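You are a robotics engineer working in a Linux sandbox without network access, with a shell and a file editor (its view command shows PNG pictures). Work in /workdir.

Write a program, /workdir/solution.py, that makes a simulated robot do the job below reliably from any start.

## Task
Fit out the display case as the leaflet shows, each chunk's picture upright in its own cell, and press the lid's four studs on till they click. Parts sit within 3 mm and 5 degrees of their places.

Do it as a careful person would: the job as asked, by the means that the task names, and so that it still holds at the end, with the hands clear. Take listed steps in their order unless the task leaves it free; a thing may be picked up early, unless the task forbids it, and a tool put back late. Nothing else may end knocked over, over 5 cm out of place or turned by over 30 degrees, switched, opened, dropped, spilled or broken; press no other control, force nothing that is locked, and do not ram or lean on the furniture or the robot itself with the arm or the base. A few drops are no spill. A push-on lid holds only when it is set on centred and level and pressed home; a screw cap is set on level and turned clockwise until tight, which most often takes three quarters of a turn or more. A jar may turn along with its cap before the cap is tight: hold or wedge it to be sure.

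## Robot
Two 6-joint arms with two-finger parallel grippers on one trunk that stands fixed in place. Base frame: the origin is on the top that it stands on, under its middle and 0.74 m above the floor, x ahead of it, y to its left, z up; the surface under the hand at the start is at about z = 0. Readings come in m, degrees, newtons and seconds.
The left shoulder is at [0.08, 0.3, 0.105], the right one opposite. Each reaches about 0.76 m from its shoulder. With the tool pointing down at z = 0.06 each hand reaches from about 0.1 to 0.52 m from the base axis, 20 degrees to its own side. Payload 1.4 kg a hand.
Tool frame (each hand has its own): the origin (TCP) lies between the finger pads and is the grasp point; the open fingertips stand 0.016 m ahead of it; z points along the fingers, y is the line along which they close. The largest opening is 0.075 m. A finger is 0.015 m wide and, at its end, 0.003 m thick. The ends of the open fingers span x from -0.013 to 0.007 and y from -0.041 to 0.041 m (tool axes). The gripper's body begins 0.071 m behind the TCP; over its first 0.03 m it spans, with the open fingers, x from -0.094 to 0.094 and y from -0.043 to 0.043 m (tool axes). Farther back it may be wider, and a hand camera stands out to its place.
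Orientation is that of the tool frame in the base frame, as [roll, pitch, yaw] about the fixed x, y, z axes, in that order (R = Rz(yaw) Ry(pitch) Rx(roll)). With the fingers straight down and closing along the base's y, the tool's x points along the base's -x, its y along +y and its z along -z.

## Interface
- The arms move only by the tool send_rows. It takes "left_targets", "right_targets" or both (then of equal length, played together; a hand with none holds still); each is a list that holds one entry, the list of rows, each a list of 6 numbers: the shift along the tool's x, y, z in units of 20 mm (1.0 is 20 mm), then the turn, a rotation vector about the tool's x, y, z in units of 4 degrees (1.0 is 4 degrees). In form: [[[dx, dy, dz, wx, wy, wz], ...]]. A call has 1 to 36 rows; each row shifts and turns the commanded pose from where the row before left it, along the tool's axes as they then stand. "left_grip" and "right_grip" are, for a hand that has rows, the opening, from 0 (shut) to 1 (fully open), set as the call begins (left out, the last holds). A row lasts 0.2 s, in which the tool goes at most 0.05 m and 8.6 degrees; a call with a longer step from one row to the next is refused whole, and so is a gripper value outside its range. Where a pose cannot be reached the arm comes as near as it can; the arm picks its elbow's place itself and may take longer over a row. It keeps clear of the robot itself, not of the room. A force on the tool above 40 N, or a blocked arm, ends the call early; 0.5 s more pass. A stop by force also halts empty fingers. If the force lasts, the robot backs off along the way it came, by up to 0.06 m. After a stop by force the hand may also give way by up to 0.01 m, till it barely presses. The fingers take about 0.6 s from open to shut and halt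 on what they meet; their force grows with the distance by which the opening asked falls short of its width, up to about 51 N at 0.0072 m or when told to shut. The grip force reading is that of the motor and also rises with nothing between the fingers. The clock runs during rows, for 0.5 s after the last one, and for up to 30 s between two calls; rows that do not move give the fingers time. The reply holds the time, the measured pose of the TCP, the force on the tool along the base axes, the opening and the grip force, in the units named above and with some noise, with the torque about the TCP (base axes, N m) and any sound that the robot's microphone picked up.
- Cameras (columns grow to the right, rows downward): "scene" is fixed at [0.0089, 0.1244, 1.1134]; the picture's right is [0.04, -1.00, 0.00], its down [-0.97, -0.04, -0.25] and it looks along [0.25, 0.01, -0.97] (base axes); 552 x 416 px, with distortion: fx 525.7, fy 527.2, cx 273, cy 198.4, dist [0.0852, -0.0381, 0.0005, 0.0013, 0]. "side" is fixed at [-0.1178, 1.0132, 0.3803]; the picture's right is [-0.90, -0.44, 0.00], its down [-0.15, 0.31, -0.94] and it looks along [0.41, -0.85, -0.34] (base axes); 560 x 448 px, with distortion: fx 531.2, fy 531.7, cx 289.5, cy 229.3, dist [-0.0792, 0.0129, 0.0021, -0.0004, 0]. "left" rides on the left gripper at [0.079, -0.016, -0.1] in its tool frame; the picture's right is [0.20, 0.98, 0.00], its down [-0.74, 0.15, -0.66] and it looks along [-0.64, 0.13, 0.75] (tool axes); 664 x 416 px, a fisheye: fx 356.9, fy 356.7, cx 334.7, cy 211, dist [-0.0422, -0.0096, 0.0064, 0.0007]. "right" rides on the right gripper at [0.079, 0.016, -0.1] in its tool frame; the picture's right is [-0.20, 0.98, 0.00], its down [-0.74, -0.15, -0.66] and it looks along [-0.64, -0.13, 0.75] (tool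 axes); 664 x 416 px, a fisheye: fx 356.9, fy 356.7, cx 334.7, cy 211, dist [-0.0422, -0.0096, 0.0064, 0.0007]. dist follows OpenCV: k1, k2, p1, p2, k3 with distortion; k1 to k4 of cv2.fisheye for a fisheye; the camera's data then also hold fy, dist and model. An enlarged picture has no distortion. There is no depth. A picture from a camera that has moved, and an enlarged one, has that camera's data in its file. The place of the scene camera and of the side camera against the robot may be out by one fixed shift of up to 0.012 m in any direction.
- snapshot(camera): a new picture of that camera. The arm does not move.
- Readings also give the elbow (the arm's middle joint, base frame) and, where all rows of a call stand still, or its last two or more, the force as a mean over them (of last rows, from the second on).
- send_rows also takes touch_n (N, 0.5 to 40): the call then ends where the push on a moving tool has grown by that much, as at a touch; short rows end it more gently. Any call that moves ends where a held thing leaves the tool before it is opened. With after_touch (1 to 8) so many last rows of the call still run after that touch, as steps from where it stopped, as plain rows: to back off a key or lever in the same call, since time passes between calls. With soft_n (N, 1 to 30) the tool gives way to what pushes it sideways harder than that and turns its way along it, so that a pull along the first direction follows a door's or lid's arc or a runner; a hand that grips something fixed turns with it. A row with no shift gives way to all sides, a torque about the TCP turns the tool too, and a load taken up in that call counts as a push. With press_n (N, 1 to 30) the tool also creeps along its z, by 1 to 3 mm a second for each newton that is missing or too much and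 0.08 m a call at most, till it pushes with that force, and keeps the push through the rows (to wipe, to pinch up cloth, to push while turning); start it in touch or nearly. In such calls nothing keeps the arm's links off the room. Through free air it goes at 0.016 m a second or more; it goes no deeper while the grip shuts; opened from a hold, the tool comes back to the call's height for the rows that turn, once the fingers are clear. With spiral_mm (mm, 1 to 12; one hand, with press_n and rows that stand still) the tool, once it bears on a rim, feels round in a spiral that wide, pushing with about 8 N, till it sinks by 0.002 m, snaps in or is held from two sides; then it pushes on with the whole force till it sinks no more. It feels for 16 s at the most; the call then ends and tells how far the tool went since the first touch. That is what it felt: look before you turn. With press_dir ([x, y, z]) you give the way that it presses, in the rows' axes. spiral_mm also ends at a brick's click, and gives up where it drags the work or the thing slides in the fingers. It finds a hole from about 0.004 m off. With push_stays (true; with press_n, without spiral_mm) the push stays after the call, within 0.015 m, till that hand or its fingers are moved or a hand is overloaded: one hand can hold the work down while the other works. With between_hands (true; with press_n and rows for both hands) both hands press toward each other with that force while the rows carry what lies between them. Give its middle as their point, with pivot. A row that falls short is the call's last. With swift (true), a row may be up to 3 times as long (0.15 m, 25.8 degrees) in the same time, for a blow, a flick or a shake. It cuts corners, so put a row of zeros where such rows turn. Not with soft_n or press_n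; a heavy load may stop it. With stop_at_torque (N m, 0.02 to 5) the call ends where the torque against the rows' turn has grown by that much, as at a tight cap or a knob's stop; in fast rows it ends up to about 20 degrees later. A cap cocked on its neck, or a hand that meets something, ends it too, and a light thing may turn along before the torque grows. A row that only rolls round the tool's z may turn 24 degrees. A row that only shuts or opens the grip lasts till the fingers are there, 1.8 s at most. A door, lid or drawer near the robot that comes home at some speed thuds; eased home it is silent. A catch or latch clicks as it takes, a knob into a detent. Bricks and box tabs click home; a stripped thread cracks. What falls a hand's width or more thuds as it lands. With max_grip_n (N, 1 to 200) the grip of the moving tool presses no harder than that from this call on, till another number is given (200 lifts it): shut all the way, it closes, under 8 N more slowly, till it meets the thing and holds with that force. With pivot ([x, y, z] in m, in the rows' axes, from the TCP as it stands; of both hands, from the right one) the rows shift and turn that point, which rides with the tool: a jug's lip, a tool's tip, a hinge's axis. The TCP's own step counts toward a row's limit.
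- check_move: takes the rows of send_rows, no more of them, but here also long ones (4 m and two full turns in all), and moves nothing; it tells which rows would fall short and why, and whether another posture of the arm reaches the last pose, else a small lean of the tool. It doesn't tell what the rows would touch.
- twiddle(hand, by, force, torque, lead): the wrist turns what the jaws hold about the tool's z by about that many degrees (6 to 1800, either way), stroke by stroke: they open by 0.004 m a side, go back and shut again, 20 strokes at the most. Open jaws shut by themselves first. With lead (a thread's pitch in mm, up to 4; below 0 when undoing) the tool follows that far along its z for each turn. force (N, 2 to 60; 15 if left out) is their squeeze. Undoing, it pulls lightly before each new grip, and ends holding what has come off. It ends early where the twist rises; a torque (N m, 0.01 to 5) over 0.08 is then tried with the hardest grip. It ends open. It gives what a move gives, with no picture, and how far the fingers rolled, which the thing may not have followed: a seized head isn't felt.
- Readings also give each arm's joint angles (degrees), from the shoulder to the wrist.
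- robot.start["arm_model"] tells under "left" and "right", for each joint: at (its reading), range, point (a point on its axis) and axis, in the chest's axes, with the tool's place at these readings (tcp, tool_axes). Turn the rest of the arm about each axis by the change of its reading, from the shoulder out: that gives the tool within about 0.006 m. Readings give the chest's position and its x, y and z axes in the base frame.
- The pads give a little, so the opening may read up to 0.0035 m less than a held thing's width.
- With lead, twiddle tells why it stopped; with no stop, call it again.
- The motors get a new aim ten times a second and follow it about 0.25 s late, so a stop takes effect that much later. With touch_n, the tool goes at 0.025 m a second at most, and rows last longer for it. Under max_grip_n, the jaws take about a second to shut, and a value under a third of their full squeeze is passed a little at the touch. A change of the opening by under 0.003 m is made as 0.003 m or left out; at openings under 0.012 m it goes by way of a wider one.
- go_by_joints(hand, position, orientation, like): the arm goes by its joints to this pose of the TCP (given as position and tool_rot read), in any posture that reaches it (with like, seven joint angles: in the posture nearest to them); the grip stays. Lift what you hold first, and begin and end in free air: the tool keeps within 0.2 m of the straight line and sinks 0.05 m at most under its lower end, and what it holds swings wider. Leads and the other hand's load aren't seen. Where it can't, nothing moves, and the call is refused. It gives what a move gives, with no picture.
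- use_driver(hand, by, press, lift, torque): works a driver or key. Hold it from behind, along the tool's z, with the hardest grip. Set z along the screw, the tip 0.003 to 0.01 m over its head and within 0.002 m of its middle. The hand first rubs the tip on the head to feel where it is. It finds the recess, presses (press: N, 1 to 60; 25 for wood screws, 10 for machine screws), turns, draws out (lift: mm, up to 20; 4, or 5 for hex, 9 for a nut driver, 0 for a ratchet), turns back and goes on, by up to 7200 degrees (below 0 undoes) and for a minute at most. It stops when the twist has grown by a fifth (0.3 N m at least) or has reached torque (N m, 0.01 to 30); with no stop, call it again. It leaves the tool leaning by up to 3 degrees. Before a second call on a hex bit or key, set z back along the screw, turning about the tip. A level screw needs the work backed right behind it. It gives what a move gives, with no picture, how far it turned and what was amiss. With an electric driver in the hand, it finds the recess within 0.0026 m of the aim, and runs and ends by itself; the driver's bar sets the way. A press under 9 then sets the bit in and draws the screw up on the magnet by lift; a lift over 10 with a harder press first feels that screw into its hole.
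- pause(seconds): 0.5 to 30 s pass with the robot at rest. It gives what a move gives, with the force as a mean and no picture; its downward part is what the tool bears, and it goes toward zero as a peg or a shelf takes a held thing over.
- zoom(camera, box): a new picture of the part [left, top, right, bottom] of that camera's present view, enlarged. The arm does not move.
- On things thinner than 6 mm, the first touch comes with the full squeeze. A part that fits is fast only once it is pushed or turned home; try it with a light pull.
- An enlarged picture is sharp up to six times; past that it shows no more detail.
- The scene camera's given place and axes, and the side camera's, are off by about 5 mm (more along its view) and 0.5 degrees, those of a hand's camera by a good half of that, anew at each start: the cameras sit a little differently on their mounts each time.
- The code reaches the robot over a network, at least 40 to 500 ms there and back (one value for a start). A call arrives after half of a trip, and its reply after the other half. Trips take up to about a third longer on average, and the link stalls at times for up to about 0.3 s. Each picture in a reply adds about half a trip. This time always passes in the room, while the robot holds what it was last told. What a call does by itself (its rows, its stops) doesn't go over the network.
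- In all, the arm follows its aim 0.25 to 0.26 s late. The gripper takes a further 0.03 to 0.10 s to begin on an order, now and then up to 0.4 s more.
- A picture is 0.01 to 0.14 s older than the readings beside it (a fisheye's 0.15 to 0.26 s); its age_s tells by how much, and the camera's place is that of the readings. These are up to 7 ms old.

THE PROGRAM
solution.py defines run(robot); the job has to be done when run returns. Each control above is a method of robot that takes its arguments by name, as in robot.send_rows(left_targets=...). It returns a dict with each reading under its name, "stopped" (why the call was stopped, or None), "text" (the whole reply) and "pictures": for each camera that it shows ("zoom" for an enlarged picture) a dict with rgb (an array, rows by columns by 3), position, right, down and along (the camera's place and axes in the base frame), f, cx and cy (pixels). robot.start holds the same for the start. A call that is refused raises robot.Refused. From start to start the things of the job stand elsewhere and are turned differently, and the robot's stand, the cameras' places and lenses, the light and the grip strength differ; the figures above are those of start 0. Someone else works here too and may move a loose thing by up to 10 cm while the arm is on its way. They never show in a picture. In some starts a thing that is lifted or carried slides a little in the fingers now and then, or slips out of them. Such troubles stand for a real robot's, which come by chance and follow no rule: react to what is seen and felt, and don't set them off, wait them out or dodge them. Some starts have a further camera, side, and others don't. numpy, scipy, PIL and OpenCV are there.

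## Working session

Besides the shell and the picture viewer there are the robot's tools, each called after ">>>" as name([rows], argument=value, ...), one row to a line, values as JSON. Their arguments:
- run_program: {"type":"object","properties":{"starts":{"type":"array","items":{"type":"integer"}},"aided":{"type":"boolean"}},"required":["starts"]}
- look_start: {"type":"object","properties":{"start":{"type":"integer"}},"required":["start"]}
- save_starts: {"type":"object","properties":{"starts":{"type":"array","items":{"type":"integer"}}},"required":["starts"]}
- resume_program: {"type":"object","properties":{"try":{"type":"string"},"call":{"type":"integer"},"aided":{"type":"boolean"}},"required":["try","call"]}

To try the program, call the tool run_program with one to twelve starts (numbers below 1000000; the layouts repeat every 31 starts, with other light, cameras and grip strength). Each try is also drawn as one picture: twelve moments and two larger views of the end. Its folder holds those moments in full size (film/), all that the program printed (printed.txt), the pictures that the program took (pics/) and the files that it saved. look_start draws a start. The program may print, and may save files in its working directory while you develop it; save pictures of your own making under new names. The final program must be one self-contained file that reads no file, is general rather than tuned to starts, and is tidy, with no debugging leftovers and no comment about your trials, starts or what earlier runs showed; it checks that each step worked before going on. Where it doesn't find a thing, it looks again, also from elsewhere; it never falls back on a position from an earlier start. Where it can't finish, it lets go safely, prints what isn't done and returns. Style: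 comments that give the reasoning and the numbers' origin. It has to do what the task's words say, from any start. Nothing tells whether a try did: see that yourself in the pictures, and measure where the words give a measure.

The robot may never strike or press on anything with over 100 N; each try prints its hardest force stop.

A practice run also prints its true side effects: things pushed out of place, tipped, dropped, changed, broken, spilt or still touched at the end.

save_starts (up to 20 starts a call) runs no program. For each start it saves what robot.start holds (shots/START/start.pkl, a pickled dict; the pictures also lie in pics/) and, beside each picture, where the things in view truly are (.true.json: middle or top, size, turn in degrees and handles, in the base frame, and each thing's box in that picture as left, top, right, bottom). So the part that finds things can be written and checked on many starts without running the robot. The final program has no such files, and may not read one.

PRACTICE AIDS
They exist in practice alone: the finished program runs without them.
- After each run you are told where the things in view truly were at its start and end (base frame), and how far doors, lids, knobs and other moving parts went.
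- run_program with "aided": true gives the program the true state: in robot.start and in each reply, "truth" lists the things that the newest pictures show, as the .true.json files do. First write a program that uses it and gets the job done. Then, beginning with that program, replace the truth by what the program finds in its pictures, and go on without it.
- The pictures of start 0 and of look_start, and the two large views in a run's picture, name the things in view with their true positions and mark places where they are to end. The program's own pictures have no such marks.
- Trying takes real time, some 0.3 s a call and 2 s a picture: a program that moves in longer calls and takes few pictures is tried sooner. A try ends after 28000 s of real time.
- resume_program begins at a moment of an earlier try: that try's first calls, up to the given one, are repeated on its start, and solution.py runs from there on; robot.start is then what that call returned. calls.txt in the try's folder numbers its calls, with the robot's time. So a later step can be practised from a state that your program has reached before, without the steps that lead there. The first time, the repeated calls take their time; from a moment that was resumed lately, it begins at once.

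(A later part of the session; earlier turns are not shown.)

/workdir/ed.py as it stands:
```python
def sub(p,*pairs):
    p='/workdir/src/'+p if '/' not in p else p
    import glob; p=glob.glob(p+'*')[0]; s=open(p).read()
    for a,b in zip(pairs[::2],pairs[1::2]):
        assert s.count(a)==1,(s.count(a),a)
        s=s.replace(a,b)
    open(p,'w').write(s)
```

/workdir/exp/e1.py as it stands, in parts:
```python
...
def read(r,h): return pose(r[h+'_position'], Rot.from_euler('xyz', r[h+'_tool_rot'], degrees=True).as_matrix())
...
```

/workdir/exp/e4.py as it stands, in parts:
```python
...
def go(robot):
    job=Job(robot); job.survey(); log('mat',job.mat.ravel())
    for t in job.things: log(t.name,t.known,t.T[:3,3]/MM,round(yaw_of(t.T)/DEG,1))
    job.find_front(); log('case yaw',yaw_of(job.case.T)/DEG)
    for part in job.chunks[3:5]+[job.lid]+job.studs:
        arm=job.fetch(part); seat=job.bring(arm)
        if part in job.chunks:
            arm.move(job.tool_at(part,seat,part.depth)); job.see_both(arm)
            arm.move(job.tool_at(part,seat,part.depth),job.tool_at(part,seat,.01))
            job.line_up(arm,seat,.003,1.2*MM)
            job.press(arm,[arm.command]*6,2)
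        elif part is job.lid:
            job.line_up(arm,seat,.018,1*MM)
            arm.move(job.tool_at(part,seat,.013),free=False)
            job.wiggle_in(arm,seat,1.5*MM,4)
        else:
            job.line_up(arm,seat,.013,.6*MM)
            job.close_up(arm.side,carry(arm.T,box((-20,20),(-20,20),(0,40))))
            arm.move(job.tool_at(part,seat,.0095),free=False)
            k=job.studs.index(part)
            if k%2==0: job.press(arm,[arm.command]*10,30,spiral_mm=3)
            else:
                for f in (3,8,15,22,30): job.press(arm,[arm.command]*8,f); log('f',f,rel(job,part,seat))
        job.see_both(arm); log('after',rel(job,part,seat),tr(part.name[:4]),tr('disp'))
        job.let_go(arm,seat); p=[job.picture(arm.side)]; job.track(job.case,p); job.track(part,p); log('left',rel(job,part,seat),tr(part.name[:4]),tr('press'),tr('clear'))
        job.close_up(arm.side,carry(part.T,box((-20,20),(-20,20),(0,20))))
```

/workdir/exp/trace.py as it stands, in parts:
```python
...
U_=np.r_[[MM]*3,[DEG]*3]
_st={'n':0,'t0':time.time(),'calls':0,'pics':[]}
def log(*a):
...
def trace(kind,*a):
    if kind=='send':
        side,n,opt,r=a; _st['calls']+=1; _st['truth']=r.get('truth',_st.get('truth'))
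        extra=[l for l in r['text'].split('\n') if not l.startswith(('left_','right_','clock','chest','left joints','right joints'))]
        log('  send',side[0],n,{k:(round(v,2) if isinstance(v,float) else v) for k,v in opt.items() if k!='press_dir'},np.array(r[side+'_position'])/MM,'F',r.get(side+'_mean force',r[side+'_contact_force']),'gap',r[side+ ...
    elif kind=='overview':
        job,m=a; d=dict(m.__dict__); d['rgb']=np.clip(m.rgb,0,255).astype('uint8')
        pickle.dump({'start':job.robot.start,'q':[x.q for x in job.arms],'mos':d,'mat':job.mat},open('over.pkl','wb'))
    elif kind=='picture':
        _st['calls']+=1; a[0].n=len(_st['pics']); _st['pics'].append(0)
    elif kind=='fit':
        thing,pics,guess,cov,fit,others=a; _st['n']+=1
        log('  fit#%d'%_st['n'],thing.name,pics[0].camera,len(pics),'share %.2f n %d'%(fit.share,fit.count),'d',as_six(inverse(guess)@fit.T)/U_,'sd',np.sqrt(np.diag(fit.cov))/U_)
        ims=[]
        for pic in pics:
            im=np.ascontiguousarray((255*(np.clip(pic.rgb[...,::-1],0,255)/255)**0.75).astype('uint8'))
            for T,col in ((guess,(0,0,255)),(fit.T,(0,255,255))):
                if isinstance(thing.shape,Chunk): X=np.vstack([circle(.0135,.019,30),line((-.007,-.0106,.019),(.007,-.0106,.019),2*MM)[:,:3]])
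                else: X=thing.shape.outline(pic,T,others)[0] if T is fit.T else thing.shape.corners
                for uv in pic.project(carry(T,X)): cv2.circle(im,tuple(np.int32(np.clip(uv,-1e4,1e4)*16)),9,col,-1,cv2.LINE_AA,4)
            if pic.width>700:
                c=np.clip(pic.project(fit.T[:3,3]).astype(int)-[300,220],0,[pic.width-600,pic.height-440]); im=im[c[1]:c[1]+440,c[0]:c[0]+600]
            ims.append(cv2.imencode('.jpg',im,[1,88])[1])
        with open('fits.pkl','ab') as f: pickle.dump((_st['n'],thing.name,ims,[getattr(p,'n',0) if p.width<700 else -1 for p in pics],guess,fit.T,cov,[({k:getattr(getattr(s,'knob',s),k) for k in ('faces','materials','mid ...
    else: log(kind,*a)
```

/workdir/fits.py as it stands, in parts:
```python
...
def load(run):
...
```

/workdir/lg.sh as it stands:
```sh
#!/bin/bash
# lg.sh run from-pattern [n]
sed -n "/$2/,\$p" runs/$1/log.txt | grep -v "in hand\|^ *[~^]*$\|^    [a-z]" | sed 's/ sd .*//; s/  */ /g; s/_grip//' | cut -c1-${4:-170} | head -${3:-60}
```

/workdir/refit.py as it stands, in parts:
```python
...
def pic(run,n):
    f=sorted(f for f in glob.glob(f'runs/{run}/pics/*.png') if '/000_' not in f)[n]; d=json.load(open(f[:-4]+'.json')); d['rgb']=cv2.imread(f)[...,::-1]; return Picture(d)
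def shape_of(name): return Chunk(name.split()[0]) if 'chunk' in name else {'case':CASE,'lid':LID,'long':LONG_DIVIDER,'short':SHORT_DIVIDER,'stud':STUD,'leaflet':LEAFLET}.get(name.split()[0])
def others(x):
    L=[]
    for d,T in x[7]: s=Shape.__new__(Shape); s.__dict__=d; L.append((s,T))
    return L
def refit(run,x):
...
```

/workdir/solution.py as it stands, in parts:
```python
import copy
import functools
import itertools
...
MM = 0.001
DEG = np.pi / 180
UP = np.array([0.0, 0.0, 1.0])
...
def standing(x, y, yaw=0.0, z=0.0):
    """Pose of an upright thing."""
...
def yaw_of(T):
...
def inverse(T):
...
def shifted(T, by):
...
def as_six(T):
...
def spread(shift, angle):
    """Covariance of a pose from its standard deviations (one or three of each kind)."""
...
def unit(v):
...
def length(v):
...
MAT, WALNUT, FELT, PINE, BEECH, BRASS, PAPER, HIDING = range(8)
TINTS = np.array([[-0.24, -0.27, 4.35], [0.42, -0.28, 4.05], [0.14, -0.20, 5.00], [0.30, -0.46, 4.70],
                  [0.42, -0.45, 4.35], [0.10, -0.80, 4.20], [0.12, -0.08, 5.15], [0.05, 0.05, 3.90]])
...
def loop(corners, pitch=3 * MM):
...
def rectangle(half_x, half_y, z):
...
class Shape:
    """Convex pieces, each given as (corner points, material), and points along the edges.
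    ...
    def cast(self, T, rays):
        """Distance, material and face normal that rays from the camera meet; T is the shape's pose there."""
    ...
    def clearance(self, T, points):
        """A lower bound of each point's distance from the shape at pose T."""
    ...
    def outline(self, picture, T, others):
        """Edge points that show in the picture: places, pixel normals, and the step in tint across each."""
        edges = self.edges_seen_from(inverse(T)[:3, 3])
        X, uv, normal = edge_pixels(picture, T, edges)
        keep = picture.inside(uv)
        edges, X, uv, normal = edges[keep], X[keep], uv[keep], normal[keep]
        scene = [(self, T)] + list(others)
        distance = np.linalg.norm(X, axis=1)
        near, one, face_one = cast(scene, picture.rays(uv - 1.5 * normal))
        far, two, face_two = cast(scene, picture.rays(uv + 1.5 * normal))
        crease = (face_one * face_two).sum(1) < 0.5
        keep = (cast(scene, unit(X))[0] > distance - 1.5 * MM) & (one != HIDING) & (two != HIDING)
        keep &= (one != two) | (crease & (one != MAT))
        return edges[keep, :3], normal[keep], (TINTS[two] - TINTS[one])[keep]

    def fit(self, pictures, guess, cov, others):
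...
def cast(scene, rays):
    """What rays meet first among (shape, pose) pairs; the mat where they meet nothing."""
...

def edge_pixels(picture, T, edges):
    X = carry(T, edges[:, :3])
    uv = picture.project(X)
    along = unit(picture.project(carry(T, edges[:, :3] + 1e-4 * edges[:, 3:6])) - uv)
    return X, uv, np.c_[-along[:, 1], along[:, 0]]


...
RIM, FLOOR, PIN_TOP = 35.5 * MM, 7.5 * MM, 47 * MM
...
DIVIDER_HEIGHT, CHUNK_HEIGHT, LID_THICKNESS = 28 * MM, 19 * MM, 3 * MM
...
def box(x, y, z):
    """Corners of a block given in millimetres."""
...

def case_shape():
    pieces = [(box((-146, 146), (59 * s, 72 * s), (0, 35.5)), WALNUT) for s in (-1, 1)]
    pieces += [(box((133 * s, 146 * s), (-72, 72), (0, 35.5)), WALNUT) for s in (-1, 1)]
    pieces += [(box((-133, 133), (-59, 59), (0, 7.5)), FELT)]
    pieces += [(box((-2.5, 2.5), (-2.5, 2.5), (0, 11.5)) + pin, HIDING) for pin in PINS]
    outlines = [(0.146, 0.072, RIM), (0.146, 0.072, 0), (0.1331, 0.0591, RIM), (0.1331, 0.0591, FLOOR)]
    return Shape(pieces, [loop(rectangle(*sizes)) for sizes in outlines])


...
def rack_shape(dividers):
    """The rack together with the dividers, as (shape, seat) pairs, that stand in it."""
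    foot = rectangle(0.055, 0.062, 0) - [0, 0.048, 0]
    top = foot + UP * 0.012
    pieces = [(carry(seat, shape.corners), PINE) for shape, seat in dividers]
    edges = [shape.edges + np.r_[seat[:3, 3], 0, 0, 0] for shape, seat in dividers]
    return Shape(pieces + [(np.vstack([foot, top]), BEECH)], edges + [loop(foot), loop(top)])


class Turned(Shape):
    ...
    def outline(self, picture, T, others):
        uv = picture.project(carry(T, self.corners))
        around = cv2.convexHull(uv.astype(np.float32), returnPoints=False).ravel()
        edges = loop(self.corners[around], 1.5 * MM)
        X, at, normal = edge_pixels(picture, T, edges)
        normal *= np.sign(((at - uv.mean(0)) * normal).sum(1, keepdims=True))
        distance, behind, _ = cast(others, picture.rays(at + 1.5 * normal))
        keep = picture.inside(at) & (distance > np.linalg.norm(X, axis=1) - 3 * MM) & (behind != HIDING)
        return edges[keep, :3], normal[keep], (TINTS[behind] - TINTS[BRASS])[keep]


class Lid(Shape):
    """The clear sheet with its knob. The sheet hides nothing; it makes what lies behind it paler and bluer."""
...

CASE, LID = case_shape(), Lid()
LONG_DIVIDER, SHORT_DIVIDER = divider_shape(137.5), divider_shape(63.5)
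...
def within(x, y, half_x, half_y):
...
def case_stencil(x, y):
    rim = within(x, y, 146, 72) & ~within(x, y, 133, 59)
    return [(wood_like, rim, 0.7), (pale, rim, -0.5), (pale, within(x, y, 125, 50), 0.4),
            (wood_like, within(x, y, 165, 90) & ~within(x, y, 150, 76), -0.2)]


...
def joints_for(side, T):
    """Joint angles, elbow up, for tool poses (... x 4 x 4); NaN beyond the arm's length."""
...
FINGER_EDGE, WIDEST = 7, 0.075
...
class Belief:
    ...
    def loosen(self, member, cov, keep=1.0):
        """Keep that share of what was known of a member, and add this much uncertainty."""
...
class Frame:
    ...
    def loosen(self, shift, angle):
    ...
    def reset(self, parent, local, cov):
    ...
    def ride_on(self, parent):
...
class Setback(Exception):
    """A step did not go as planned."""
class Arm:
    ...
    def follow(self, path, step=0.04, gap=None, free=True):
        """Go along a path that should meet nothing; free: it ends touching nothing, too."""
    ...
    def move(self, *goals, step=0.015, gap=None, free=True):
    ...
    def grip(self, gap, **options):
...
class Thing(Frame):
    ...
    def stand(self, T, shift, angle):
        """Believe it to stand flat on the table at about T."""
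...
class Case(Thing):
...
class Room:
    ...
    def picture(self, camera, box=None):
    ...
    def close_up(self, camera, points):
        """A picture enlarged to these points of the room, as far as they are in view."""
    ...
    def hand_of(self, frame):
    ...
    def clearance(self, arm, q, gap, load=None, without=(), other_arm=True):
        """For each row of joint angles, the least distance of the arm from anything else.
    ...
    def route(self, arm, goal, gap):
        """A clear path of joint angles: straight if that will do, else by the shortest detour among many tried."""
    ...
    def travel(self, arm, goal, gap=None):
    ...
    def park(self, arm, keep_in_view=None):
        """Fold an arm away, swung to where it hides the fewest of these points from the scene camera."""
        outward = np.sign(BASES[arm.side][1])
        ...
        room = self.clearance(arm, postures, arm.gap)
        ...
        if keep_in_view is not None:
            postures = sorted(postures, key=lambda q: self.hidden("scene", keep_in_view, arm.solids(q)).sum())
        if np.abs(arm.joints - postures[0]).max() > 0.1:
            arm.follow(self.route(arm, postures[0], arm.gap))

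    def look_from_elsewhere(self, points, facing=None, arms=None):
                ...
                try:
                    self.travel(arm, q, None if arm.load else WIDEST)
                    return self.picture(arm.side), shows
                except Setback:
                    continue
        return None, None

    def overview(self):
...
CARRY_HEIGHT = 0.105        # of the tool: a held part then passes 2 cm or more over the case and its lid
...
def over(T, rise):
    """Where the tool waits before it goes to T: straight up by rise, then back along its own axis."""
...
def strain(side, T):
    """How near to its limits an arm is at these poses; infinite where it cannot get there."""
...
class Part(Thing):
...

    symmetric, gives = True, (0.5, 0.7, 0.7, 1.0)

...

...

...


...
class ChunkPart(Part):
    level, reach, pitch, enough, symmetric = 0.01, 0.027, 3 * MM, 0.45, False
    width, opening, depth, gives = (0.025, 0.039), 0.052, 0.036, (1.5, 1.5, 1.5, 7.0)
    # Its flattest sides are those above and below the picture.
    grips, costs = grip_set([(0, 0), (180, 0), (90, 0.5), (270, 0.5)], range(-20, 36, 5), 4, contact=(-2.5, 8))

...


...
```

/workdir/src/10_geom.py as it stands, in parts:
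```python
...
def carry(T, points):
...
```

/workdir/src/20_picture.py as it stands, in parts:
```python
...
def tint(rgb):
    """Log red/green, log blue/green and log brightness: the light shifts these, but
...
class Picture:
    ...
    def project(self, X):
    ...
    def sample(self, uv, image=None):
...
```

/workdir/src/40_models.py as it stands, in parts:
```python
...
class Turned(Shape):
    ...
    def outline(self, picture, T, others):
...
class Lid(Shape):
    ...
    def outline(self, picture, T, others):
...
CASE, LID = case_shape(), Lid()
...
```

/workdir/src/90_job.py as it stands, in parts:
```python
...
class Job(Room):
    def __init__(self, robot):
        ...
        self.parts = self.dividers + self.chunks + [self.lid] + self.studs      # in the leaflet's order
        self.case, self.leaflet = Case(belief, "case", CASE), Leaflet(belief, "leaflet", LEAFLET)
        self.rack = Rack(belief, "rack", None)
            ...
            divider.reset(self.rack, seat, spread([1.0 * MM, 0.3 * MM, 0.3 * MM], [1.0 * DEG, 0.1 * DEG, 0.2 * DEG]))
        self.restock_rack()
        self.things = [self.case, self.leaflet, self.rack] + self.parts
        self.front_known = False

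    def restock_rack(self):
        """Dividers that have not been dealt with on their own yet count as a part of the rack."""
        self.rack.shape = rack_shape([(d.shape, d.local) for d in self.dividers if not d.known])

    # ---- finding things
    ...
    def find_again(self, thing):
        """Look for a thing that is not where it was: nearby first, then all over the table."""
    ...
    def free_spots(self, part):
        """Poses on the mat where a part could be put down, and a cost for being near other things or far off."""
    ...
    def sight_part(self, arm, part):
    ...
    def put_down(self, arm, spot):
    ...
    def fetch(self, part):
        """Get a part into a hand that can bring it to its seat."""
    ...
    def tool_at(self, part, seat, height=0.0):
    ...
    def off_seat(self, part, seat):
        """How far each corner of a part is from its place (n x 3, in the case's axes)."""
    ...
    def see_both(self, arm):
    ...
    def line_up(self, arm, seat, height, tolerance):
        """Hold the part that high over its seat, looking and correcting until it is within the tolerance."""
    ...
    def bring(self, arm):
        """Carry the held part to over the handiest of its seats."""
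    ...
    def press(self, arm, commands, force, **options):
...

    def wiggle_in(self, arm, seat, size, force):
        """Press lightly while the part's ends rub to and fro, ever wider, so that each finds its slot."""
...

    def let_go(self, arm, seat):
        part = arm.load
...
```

View /workdir/v/a.png

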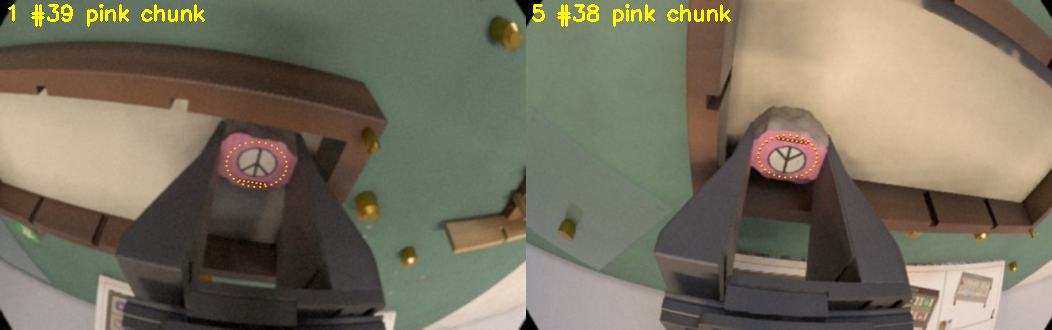

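```bash
cd /workdir && cat >> exp/trace.py <<'E'
def tr(name): return [(t['centre'],t['yaw'],t['tilt']) for t in _st['truth'] or [] if t['name'].startswith(name)]
E
sed -i 's/job.chunks\[3:5\]+\[job.lid\]/[job.lid]/' exp/e4.py; cat src/*.py exp/trace.py exp/e4.py > solution.py
```

```text
(no output)
```

>>> run_program(starts=[7,1], aided=true)

```text
start 7: the program ran to its end; ended at 71 s after 32 calls; force stops 0; side effects: none; picture: runs/016_start7/film.png
truly, at the start (base frame, m): display case middle [0.348, 0.169, 0.024], turned -94.0 degrees; long divider middle [0.221, 0.484, 0.019], turned -100.0 degrees; short divider middle [0.126, 0.5, 0.019], turned -100.0 degrees; short divider middle [0.158, 0.495, 0.019], turned -100.0 degrees; short divider middle [0.189, 0.489, 0.019], turned -100.0 degrees; red painted chunk middle [0.311, -0.186, 0.01], turned -4.0 degrees; yellow painted chunk middle [0.132, -0.041, 0.01], turned -69.0 degrees; blue painted chunk middle [0.206, -0.11, 0.01], turned 154.0 degrees; pink painted chunk middle [0.372, -0.208, 0.01], turned -61.0 degrees; green painted chunk middle [0.481, 0.054, 0.01], turned -34.0 degrees; black painted chunk middle [0.482, 0.216, 0.01], turned -120.0 degrees; orange painted chunk middle [0.364, -0.064, 0.01], turned 119.0 degrees; purple painted chunk middle [0.229, -0.036, 0.01], turned -69.0 degrees; clear lid middle [0.581, -0.163, 0.012], turned 65.0 degrees; press stud middle [0.44, 0.464, 0.008], turned 92.0 degrees; press stud middle [0.428, 0.381, 0.008], turned 123.0 degrees
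truly, at the end (base frame, m): display case middle [0.348, 0.169, 0.024], turned -94.0 degrees; long divider middle [0.221, 0.484, 0.019], turned -100.0 degrees; short divider middle [0.126, 0.5, 0.019], turned -100.0 degrees; short divider middle [0.158, 0.495, 0.019], turned -100.0 degrees; short divider middle [0.189, 0.489, 0.019], turned -100.0 degrees; red painted chunk middle [0.311, -0.186, 0.01], turned -4.0 degrees; yellow painted chunk middle [0.132, -0.041, 0.01], turned -69.0 degrees; blue painted chunk middle [0.206, -0.11, 0.01], turned 154.0 degrees; pink painted chunk middle [0.372, -0.208, 0.01], turned -61.0 degrees; green painted chunk middle [0.481, 0.054, 0.01], turned -34.0 degrees; black painted chunk middle [0.482, 0.216, 0.01], turned -120.0 degrees; orange painted chunk middle [0.364, -0.064, 0.01], turned 119.0 degrees; purple painted chunk middle [0.229, -0.036, 0.01], turned -69.0 degrees; clear lid middle [0.585, -0.239, 0.012], turned 65.0 degrees; press stud middle [0.44, 0.464, 0.008], turned 92.0 degrees; press stud middle [0.428, 0.381, 0.008], turned 123.0 degrees

start 1: the program ran to its end; ended at 62 s after 33 calls; force stops 0; side effects: case lid is still touched; picture: runs/016_start1/film.png
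truly, at the start (base frame, m): display case middle [0.324, 0.163, 0.024], turned 95.0 degrees; long divider middle [0.276, 0.564, 0.019], turned -72.0 degrees; short divider middle [0.185, 0.535, 0.019], turned -72.0 degrees; short divider middle [0.215, 0.545, 0.019], turned -72.0 degrees; short divider middle [0.246, 0.555, 0.019], turned -72.0 degrees; red painted chunk middle [0.346, -0.095, 0.01], turned 104.0 degrees; yellow painted chunk middle [0.403, -0.307, 0.01], turned 31.0 degrees; blue painted chunk middle [0.127, -0.156, 0.01], turned -120.0 degrees; pink painted chunk middle [0.147, 0.204, 0.01], turned 130.0 degrees; green painted chunk middle [0.461, 0.051, 0.01], turned -102.0 degrees; black painted chunk middle [0.097, 0.061, 0.01], turned -80.0 degrees; orange painted chunk middle [0.376, -0.229, 0.01], turned 106.0 degrees; purple painted chunk middle [0.182, 0.075, 0.01], turned -81.0 degrees; clear lid middle [0.557, -0.104, 0.012], turned -175.0 degrees; press stud middle [0.46, 0.257, 0.008], turned 160.0 degrees; press stud middle [0.172, 0.362, 0.008], turned 110.0 degrees
truly, at the end (base frame, m): display case middle [0.324, 0.163, 0.024], turned 95.0 degrees; long divider middle [0.276, 0.564, 0.019], turned -72.0 degrees; short divider middle [0.185, 0.535, 0.019], turned -72.0 degrees; short divider middle [0.215, 0.545, 0.019], turned -72.0 degrees; short divider middle [0.246, 0.555, 0.019], turned -72.0 degrees; red painted chunk middle [0.346, -0.095, 0.01], turned 104.0 degrees; yellow painted chunk middle [0.403, -0.307, 0.01], turned 31.0 degrees; blue painted chunk middle [0.127, -0.156, 0.01], turned -120.0 degrees; pink painted chunk middle [0.147, 0.204, 0.01], turned 130.0 degrees; green painted chunk middle [0.461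, 0.051, 0.01], turned -102.0 degrees; black painted chunk middle [0.097, 0.061, 0.01], turned -80.0 degrees; orange painted chunk middle [0.376, -0.229, 0.01], turned 106.0 degrees; purple painted chunk middle [0.182, 0.075, 0.01], turned -81.0 degrees; clear lid middle [0.325, 0.151, 0.081], turned -88.0 degrees; press stud middle [0.46, 0.257, 0.008], turned 160.0 degrees; press stud middle [0.172, 0.362, 0.008], turned 110.0 degrees
```

```bash
cd /workdir && ./lg.sh 016_start1 "case yaw" 24;  ./lg.sh 016_start7 "case yaw" 10; N=$(grep -o "fit#[0-9]* lid [lr]" runs/016_start1/log.txt | tr -dc '0-9\n'); python fits.py 016_start1 $N H416 C2
```

```text
 68 24 case yaw 94.77046604557962
 69 24 plan lid at [ 0.55 -0.13 -0. ] cost 1.94 direct 1.94 right tilt 25 None
 71 25 send r 14 {'right': 0.53} [ 524. -123.8 112.1] F [-1.76, -0.7, -0.57] gap 0.0401 
 72 26 fit#26 lid right 1 share 0.99 n 250 d [-0.02 18.15 -8.8 -0.8 0.49 0.2 ]
 74 27 send r 8 {} [ 553.7 -103. 49.6] F [-0.77, -0.67, 0.26] gap 0.0401 
 75 28 fit#27 lid right 1 share 0.94 n 215 d [-0.83 3.14 2.39 -0.1 0.01 0.37]
 76 29 send r 7 {} [551.9 -99.5 28.1] F [0.21, -0.21, 0.38] gap 0.0401 
 76 29 at grasp [ 0.36 0.78 0.2 0.18 -0.14 -0.27]
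 79 30 send r 5 {'right': 0.0} [551.9 -99.1 28. ] F [-2.17, -1.76, 0.16] gap 0.0211 
 82 31 send r 10 {} [ 523.2 -101.7 98.2] F [0.29, -0.04, -3.28] gap 0.0211 
 86 32 send r 16 {} [319.6 157.1 104.5] F [0.78, 1.24, -2.24] gap 0.0211 
 87 33 fit#28 case right 1 share 0.10 n 38 d [-4.68 8.06 -0.45 0.52 0.27 -0.38]
 87 33 fit#29 case right 1 share 0.10 n 39 d [-4.06 8.17 -0.27 0.17 0.17 -0.51]
 90 33 Traceback (most recent call last):
 File "solution.py", line 1859, in run
 File "solution.py", line 1867, in go
 File "solution.py", line 1797, in bring
 File "solution.py", line 1767, in see_both
 File "solution.py", line 1610, in sight
 File "solution.py", line 1595, in find_again
 File "solution.py", line 1346, in park
 File "solution.py", line 1329, in route
<run_path>.Setback: no clear way for the left arm
 81 27 case yaw -94.27592712513392
 82 27 plan lid at [ 0.58 -0.16 -0. ] cost 2.61 direct 2.61 right tilt 25 None
 85 28 send l 15 {} [306.3 344.8 178.2] F [-0.2, -0.55, 0.55] gap 0.0749 
 88 29 send r 13 {'right': 0.53} [ 554.6 -180.7 106.5] F [-2.19, -0.16, -0.65] gap 0.04 
 90 30 fit#40 lid right 1 share 0.99 n 276 d [ 6.93 -6.51 0.85 -2.93 -0.07 2. ]
 92 31 send r 8 {} [ 574.2 -161.5 52.1] F [-3.05, -1.01, -0.7] gap 0.04 
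 93 32 fit#41 lid right 1 share 0.01 n 2 d [-0.1 -0.18 0.02 0. -0.02 -0.03]
 93 32 fit#42 lid right 1 share 0.24 n 57 d [ -0.24 -31.34 2.47 -0.47 -0.05 0.59]
 93 32 fit#43 lid right 1 share 0.96 n 208 d [-0.28 9.03 -0.5 -0.4 -0.18 -5.72]
 94 32 fit#44 lid right 1 share 0.96 n 209 d [ 2.16 -7.11 -0.5 -0.4 -0.2 2.24]
```

View /workdir/v/a.png

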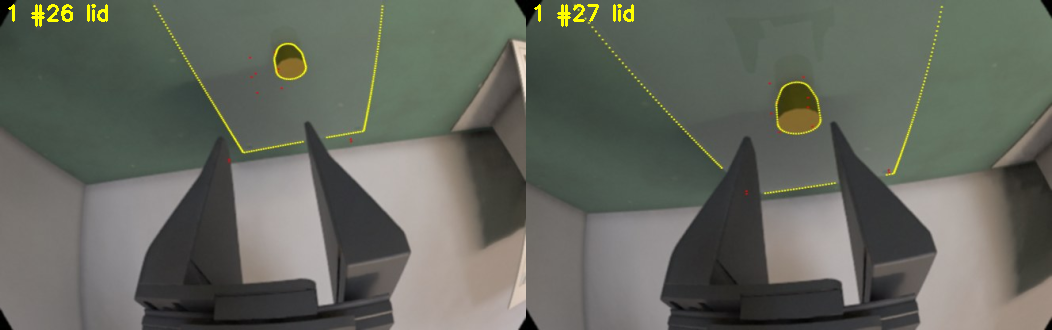

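```bash
cd /workdir && python fits.py 016_start1 28 H600; grep "fit#28" runs/016_start1/log.txt
```

```text
  87  33   fit#28 case right 1 share 0.10 n 38 d [-4.68  8.06 -0.45  0.52  0.27 -0.38] sd [2.45 0.5  0.85 0.45 0.3  0.28]
```

View /workdir/v/a.png

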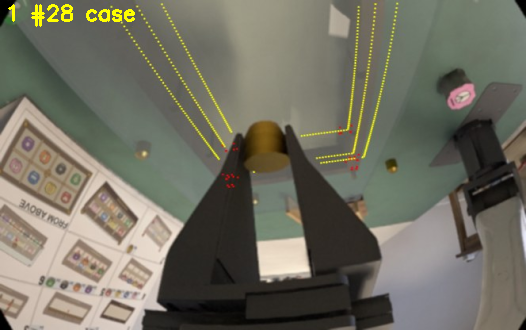

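```bash
cd /workdir && cat > g1.py <<'E'
from refit import *
run='016_start1'; x=load(run)[28]; p=pic(run,x[3][0]); T=x[5]
X,n,st=CASE.outline(p,T,others(x)); uv=p.project(carry(T,X))
ch=tint(p.sample(uv+3*n))-tint(p.sample(uv-3*n))
for s in np.unique(st,axis=0):
    k=(st==s).all(1); print(s,k.sum(),np.median(ch[k],0),ch[k].std(0))
im=np.clip((p.rgb[...,::-1]-45)*3.2,0,255).astype('uint8'); cv2.imwrite('v/a.png',cv2.resize(im,None,fx=2,fy=2,interpolation=cv2.INTER_CUBIC)[:620])
E
python g1.py
```

```text
[-0.66  0.01  0.3 ] 138 [-0.0027 -0.0003  0.006 ] [0.0185 0.0087 0.0229]
[-0.34  0.53  0.15] 1 [-0.2037  0.5624  0.5148] [0. 0. 0.]
[0. 0. 0.] 124 [ 0.0076  0.0038 -0.0097] [0.0112 0.024  0.1166]
[ 0.28 -0.08 -0.95] 122 [ 0.003  -0.0009 -0.0034] [0.0084 0.0083 0.0252]
```

View /workdir/v/a.png

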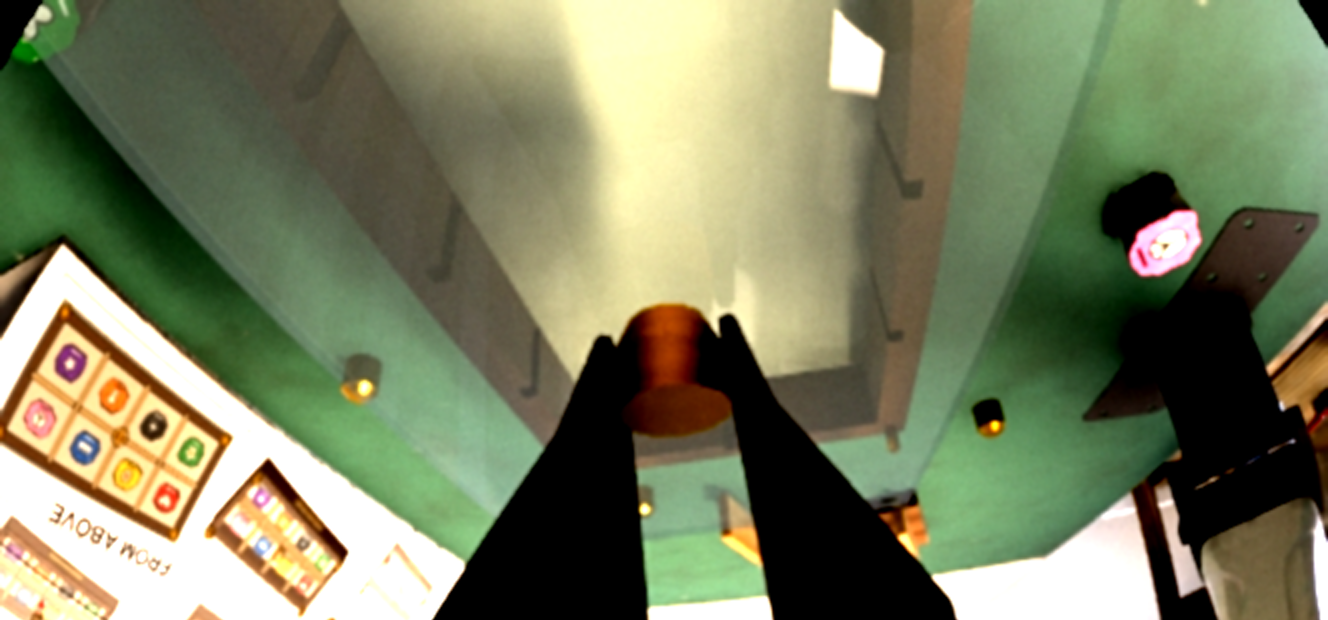

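```bash
cd /workdir && python - <<'E'
from ed import sub
sub('30','''        keep &= (one != two) | (crease & (one != MAT))
        return edges[keep, :3], normal[keep], (TINTS[two] - TINTS[one])[keep]
''','''        clear = contrast(others, X)
        keep &= (one != two) | (crease & (one != MAT) & (clear[:, 0] == 1))
        return edges[keep, :3], normal[keep], ((TINTS[two] - TINTS[one]) * clear)[keep]
''','''def edge_pixels''','''def contrast(scene, X):
    """The share of their contrast (n x 1) that these points keep: a third, if the lid's sheet is before them."""
    share = np.ones((len(X), 1))
    for shape, T in scene:
        if shape is LID:
            share[Shape.cast(LID, T, unit(X))[0] < np.linalg.norm(X, axis=1) - MM] = 0.33
    return share


def edge_pixels''')
sub('40','''def case_shape():
''','''def with_dividers(pieces, edges, dividers):
    """One shape of these pieces and edges and of the dividers, as (shape, seat) pairs, that stand in them."""
    return Shape(pieces + [(carry(seat, shape.corners), PINE) for shape, seat in dividers],
                 edges + [np.c_[carry(seat, shape.edges[:, :3]), shape.edges[:, 3:] @ seat[:3, :3].T] for shape, seat in dividers])


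def case_shape(dividers):
''','return Shape(pieces, [loop(rectangle(*sizes)) for sizes in outlines])','return with_dividers(pieces, [loop(rectangle(*sizes)) for sizes in outlines], dividers)',
'''    """The rack together with the dividers, as (shape, seat) pairs, that stand in it."""
''','','''    pieces = [(carry(seat, shape.corners), PINE) for shape, seat in dividers]
    edges = [shape.edges + np.r_[seat[:3, 3], 0, 0, 0] for shape, seat in dividers]
    return Shape(pieces + [(np.vstack([foot, top]), BEECH)], edges + [loop(foot), loop(top)])
''','''    return with_dividers([(np.vstack([foot, top]), BEECH)], [loop(foot), loop(top)], dividers)
''','CASE, LID = case_shape(), Lid()','LID = Lid()',
'(TINTS[behind] - TINTS[BRASS])[keep]','((TINTS[behind] - TINTS[BRASS]) * contrast(others, X))[keep]')
sub('45','''    return [(wood_like, rim, 0.7), (pale, rim, -0.5), (pale, within(x, y, 125, 50), 0.4),
            (wood_like, within(x, y, 165, 90) & ~within(x, y, 150, 76), -0.2)]
''','''    return [(wood_like, rim, 0.5), (not_mat, rim, 0.6), (pale, rim, -0.5), (pale, within(x, y, 125, 50), 0.3),
            (not_mat, within(x, y, 165, 90) & ~within(x, y, 150, 76), -0.5)]
''')
sub('70','''        if np.abs(arm.joints - postures[0]).max() > 0.1:
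            arm.follow(self.route(arm, postures[0], arm.gap))
''','''        for posture in postures:
            if np.abs(arm.joints - posture).max() < 0.1:
                return
            with contextlib.suppress(Setback):
                return arm.follow(self.route(arm, posture, arm.gap))
        raise Setback(f"no room to fold the {arm.side} arm")
''','''                try:
                    self.travel(arm, q, None if arm.load else WIDEST)
                    return self.picture(arm.side), shows
                except Setback:
                    continue
''','''                with contextlib.suppress(Setback):
                    self.travel(arm, q, None if arm.load else WIDEST)
                    return self.picture(arm.side), shows
''')
sub('10','import copy\n','import contextlib\nimport copy\n')
sub('90','Case(belief, "case", CASE)','Case(belief, "case", None)','''        self.restock_rack()
        self.things''','''        self.regroup()
        self.things''','''    def restock_rack(self):
        """Dividers that have not been dealt with on their own yet count as a part of the rack."""
        self.rack.shape = rack_shape([(d.shape, d.local) for d in self.dividers if not d.known])
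''','''    def regroup(self):
        """A divider that is not being dealt with counts as a part of the rack or case that it stands in."""
        for holder, shape in (self.rack, rack_shape), (self.case, case_shape):
            holder.shape = shape([(d.shape, d.local) for d in self.dividers if d.parent is holder and not d.known])
''')
s=open('src/90_job.py').read()
s=s[:s.index('    def let_go')]+'''    def let_go(self, arm):
        part = arm.load
        arm.grip(arm.gap + 6 * MM)
        arm.load = None
        part.ride_on(self.case)
        part.loosen(MM, MM / part.shape.radius)
        arm.move(shifted(arm.T, part.depth * UP), over(arm.T, part.depth), step=0.012)

    def height_over(self, part, seat):
        return self.off_seat(part, seat)[:, 2].mean()

    def slot_in(self, arm, seat, depth):
        """For a divider, which goes that deep into its slots, and for the lid, which does so over its pins."""
        part = arm.load
        for size in 1.5, 2.5, 4:
            self.line_up(arm, seat, depth + 6 * MM, 1 * MM)
            arm.move(self.tool_at(part, seat, depth + 1.5 * MM), free=False)
            for _ in range(2):
                self.wiggle_in(arm, size * MM, 5)
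                self.see_both(arm)
                trace("after wiggle", as_six(inverse(seat) @ inverse(self.case.T) @ part.T) / U_)
                if self.height_over(part, seat) < 3.5 * MM:
                    return self.press(arm, [arm.command] * 6, 12)
            arm.move(shifted(arm.T, (depth + 6 * MM - self.height_over(part, seat)) * UP))
        raise Setback(f"the {part.name} did not go down into its seat")

    def set_in(self, arm, seat):
        part = arm.load
        arm.move(self.tool_at(part, seat, part.depth))
        self.see_both(arm)
        arm.move(self.tool_at(part, seat, part.depth), self.tool_at(part, seat, 6 * MM))
        self.line_up(arm, seat, 3 * MM, 1.2 * MM)
        self.press(arm, [arm.command] * 6, 2)

    def click_on(self, arm, seat):
        part = arm.load
        self.line_up(arm, seat, 0.013, 0.6 * MM)
        arm.move(self.tool_at(part, seat, 0.0095), free=False)
        self.press(arm, [arm.command] * 10, 30, spiral_mm=3)

    def install(self, part):
        if part in self.dividers and part.parent is self.rack:
            part.known = True
            self.regroup()
        if not part.known:
            self.find_again(part)
        arm = self.hand_of(part) if self.hand_of(part) in self.arms else self.fetch(part)
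        seat = self.bring(arm)
        if part in self.chunks:
            self.set_in(arm, seat)
        elif part in self.studs:
            self.click_on(arm, seat)
        else:
            self.slot_in(arm, seat, PIN_TOP - RIM if part is self.lid else DIVIDER_HEIGHT)
        self.let_go(arm)
        self.sight_part(arm, part)
        trace("left", self, part, seat)
        if np.abs(self.off_seat(part, seat)).max() > part.tolerance:
            raise Setback(f"the {part.name} does not sit in its place")
        part.fitted = True
        if part in self.dividers:
            part.reset(self.case, seat, spread(0.3 * MM, 0.2 * DEG))
            part.known = False
            self.regroup()

    # ---- getting over setbacks

    def back_off(self):
        """Raise the hands, and note if one has lost what it held."""
        for arm in self.arms:
            if arm.load and arm.gap < arm.load.width[0] - 2 * MM:
                arm.load.stand(arm.load.T, 0.1, 1.0)
                arm.load.known, arm.load = False, None
            if arm.T[2, 3] < CARRY_HEIGHT - 0.02:
                arm.move(shifted(arm.T, 0.03 * UP), over(arm.T, 0.03))

    def set_aside(self, arm):
        """Put down whatever a hand holds, on a free spot nearby."""
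        part = arm.load
        spots, crowding = self.free_spots(part)
        T = spots @ inverse(part.local)
        cost = strain(arm.side, T) + strain(arm.side, over(T, 0.02)) + crowding
        for s in np.argsort(cost)[:min(200, np.isfinite(cost).sum())]:
            q = joints_for(arm.side, np.array([T[s], over(T[s], 0.02)]))
            if (self.clearance(arm, q, part.opening, without=[part], other_arm=False) > [0, 0.015]).all():
                return self.put_down(arm, spots[s])
        raise Setback(f"there is no spot to put the {part.name} on")

    def persist(self, step, *args):
        """Try a step again after each setback; after every second one, with the part gripped anew."""
        for attempt in range(10):
            try:
                if attempt:
                    self.back_off()
                for arm in self.arms:
                    if arm.load and attempt % 2 == 0:
                        self.set_aside(arm)
                return step(*args)
            except (Setback, self.robot.Refused) as setback:
                reason = str(setback)
                trace("setback", reason)
        raise Setback(reason)

    def work(self):
        self.persist(self.survey)
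        self.persist(self.find_front)
        for part in self.parts:
            self.persist(self.install, part)


'''
s=s.replace("def wiggle_in(self, arm, seat, size, force)","def wiggle_in(self, arm, size, force)")
open('src/90_job.py','w').write(s)
sub('80','''    symmetric, gives = True, (0.5, 0.7, 0.7, 1.0)''','''    symmetric, gives, tolerance = True, (0.5, 0.7, 0.7, 1.0), 5 * MM''','''0.052, 0.036, (1.5, 1.5, 1.5, 7.0)
''','''0.052, 0.036, (1.5, 1.5, 1.5, 7.0)
    tolerance = 2.5 * MM
''')
sub('exp/trace.py','''    elif kind=='picture':''','''    elif kind=='setback':
        import traceback; log('SETBACK',a[0],'@',' '.join(f.name for f in traceback.extract_tb(__import__('sys').exc_info()[2])[1:]))
    elif kind=='left':
        job,part,seat=a; t=''
        c=tr('disp'); key=part.name[:5] if part not in job.studs+[job.lid] else 'press' if part in job.studs else 'clear'
        key='red' if key.startswith('red') else key
        if c and tr(key):
            C=standing(*c[0][0][:2],c[0][1]*DEG)@seat; b=min(tr(key),key=lambda x:length(x[0]-C[:3,3]))
            t='TRUE %s yaw %.0f tilt %s'%((carry(inverse(C),b[0])/MM).round(1),(b[1]-yaw_of(C)/DEG+90)%180-90,b[2])
        log('LEFT',part.name,(as_six(inverse(seat)@inverse(job.case.T)@part.T)/U_).round(1),'max %.1f'%(np.abs(job.off_seat(part,seat)).max()/MM),t)
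    elif kind=='picture':''',"""for k in ('faces','materials','middle','radius')},T)""","""for k in ('faces','materials','middle','radius')} if s is not LID else None,T)""")
sub('/workdir/refit.py',"'case':CASE","'case':case_shape([])","s.__dict__=d; L.append((s,T))","s.__dict__=d or {}; L.append((s if d else LID,T))")
E
cat > exp/e4.py <<'E'
import traceback
def run(robot):
    try: go(robot)
    except Exception: log(traceback.format_exc())
def rel(job,part,seat): return as_six(inverse(seat)@inverse(job.case.T)@part.T)/U_
def click_on(job,arm,seat):
    part=arm.load
    job.line_up(arm,seat,.013,.6*MM)
    job.close_up(arm.side,carry(arm.T,box((-20,20),(-20,20),(0,40))))
    arm.move(job.tool_at(part,seat,.0095),free=False)
    k=job.studs.index(part)
    if k%2==0: job.press(arm,[arm.command]*10,30,spiral_mm=3)
    else:
        for f in (3,8,15,22,30): job.press(arm,[arm.command]*8,f); log('f',f,rel(job,part,seat))
    log('keys',[k for k in arm.reply if k[:4] not in('left','righ')],rel(job,part,seat))
    job.close_up(arm.side,carry(arm.T,box((-20,20),(-20,20),(0,40))))
    job.see_both(arm); log('after',rel(job,part,seat))
Job.click_on=click_on
def go(robot):
    job=Job(robot); job.parts=[job.lid]+job.studs; job.work()
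E
cat src/*.py exp/trace.py exp/e4.py > solution.py
```

```text
(no output)
```

>>> run_program(starts=[7,1], aided=true)

```text
start 7: the program ran to its end; ended at 130 s after 61 calls; force stops 3, the hardest at 46 N; side effects: case lid is still touched; picture: runs/017_start7/film.png
truly, at the start (base frame, m): display case middle [0.348, 0.169, 0.024], turned -94.0 degrees; long divider middle [0.221, 0.484, 0.019], turned -100.0 degrees; short divider middle [0.126, 0.5, 0.019], turned -100.0 degrees; short divider middle [0.158, 0.495, 0.019], turned -100.0 degrees; short divider middle [0.189, 0.489, 0.019], turned -100.0 degrees; red painted chunk middle [0.311, -0.186, 0.01], turned -4.0 degrees; yellow painted chunk middle [0.132, -0.041, 0.01], turned -69.0 degrees; blue painted chunk middle [0.206, -0.11, 0.01], turned 154.0 degrees; pink painted chunk middle [0.372, -0.208, 0.01], turned -61.0 degrees; green painted chunk middle [0.481, 0.054, 0.01], turned -34.0 degrees; black painted chunk middle [0.482, 0.216, 0.01], turned -120.0 degrees; orange painted chunk middle [0.364, -0.064, 0.01], turned 119.0 degrees; purple painted chunk middle [0.229, -0.036, 0.01], turned -69.0 degrees; clear lid middle [0.581, -0.163, 0.012], turned 65.0 degrees; press stud middle [0.44, 0.464, 0.008], turned 92.0 degrees; press stud middle [0.428, 0.381, 0.008], turned 123.0 degrees
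truly, at the end (base frame, m): display case middle [0.348, 0.171, 0.024], turned -94.0 degrees; long divider middle [0.221, 0.484, 0.019], turned -100.0 degrees; short divider middle [0.126, 0.5, 0.019], turned -100.0 degrees; short divider middle [0.158, 0.495, 0.019], turned -100.0 degrees; short divider middle [0.189, 0.489, 0.019], turned -100.0 degrees; red painted chunk middle [0.311, -0.186, 0.01], turned -4.0 degrees; yellow painted chunk middle [0.132, -0.041, 0.01], turned -69.0 degrees; blue painted chunk middle [0.206, -0.11, 0.01], turned 154.0 degrees; pink painted chunk middle [0.372, -0.208, 0.01], turned -61.0 degrees; green painted chunk middle [0.481, 0.054, 0.01], turned -34.0 degrees; black painted chunk middle [0.482, 0.216, 0.01], turned -120.0 degrees; orange painted chunk middle [0.364, -0.064, 0.01], turned 119.0 degrees; purple painted chunk middle [0.229, -0.036, 0.01], turned -69.0 degrees; clear lid middle [0.325, 0.152, 0.083], turned 91.0 degrees; press stud middle [0.44, 0.464, 0.008], turned 92.0 degrees; press stud middle [0.428, 0.381, 0.008], turned 123.0 degrees

start 1: the program ran to its end; ended at 60 s after 32 calls; force stops 0; side effects: case lid is still touched; picture: runs/017_start1/film.png
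truly, at the start (base frame, m): display case middle [0.324, 0.163, 0.024], turned 95.0 degrees; long divider middle [0.276, 0.564, 0.019], turned -72.0 degrees; short divider middle [0.185, 0.535, 0.019], turned -72.0 degrees; short divider middle [0.215, 0.545, 0.019], turned -72.0 degrees; short divider middle [0.246, 0.555, 0.019], turned -72.0 degrees; red painted chunk middle [0.346, -0.095, 0.01], turned 104.0 degrees; yellow painted chunk middle [0.403, -0.307, 0.01], turned 31.0 degrees; blue painted chunk middle [0.127, -0.156, 0.01], turned -120.0 degrees; pink painted chunk middle [0.147, 0.204, 0.01], turned 130.0 degrees; green painted chunk middle [0.461, 0.051, 0.01], turned -102.0 degrees; black painted chunk middle [0.097, 0.061, 0.01], turned -80.0 degrees; orange painted chunk middle [0.376, -0.229, 0.01], turned 106.0 degrees; purple painted chunk middle [0.182, 0.075, 0.01], turned -81.0 degrees; clear lid middle [0.557, -0.104, 0.012], turned -175.0 degrees; press stud middle [0.46, 0.257, 0.008], turned 160.0 degrees; press stud middle [0.172, 0.362, 0.008], turned 110.0 degrees
truly, at the end (base frame, m): display case middle [0.324, 0.163, 0.024], turned 95.0 degrees; long divider middle [0.276, 0.564, 0.019], turned -72.0 degrees; short divider middle [0.185, 0.535, 0.019], turned -72.0 degrees; short divider middle [0.215, 0.545, 0.019], turned -72.0 degrees; short divider middle [0.246, 0.555, 0.019], turned -72.0 degrees; red painted chunk middle [0.346, -0.095, 0.01], turned 104.0 degrees; yellow painted chunk middle [0.403, -0.307, 0.01], turned 31.0 degrees; blue painted chunk middle [0.127, -0.156, 0.01], turned -120.0 degrees; pink painted chunk middle [0.147, 0.204, 0.01], turned 130.0 degrees; green painted chunk middle [0.461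, 0.051, 0.01], turned -102.0 degrees; black painted chunk middle [0.097, 0.061, 0.01], turned -80.0 degrees; orange painted chunk middle [0.376, -0.229, 0.01], turned 106.0 degrees; purple painted chunk middle [0.182, 0.075, 0.01], turned -81.0 degrees; clear lid middle [0.534, -0.105, 0.084], turned -175.0 degrees; press stud middle [0.46, 0.257, 0.008], turned 160.0 degrees; press stud middle [0.172, 0.362, 0.008], turned 110.0 degrees
```

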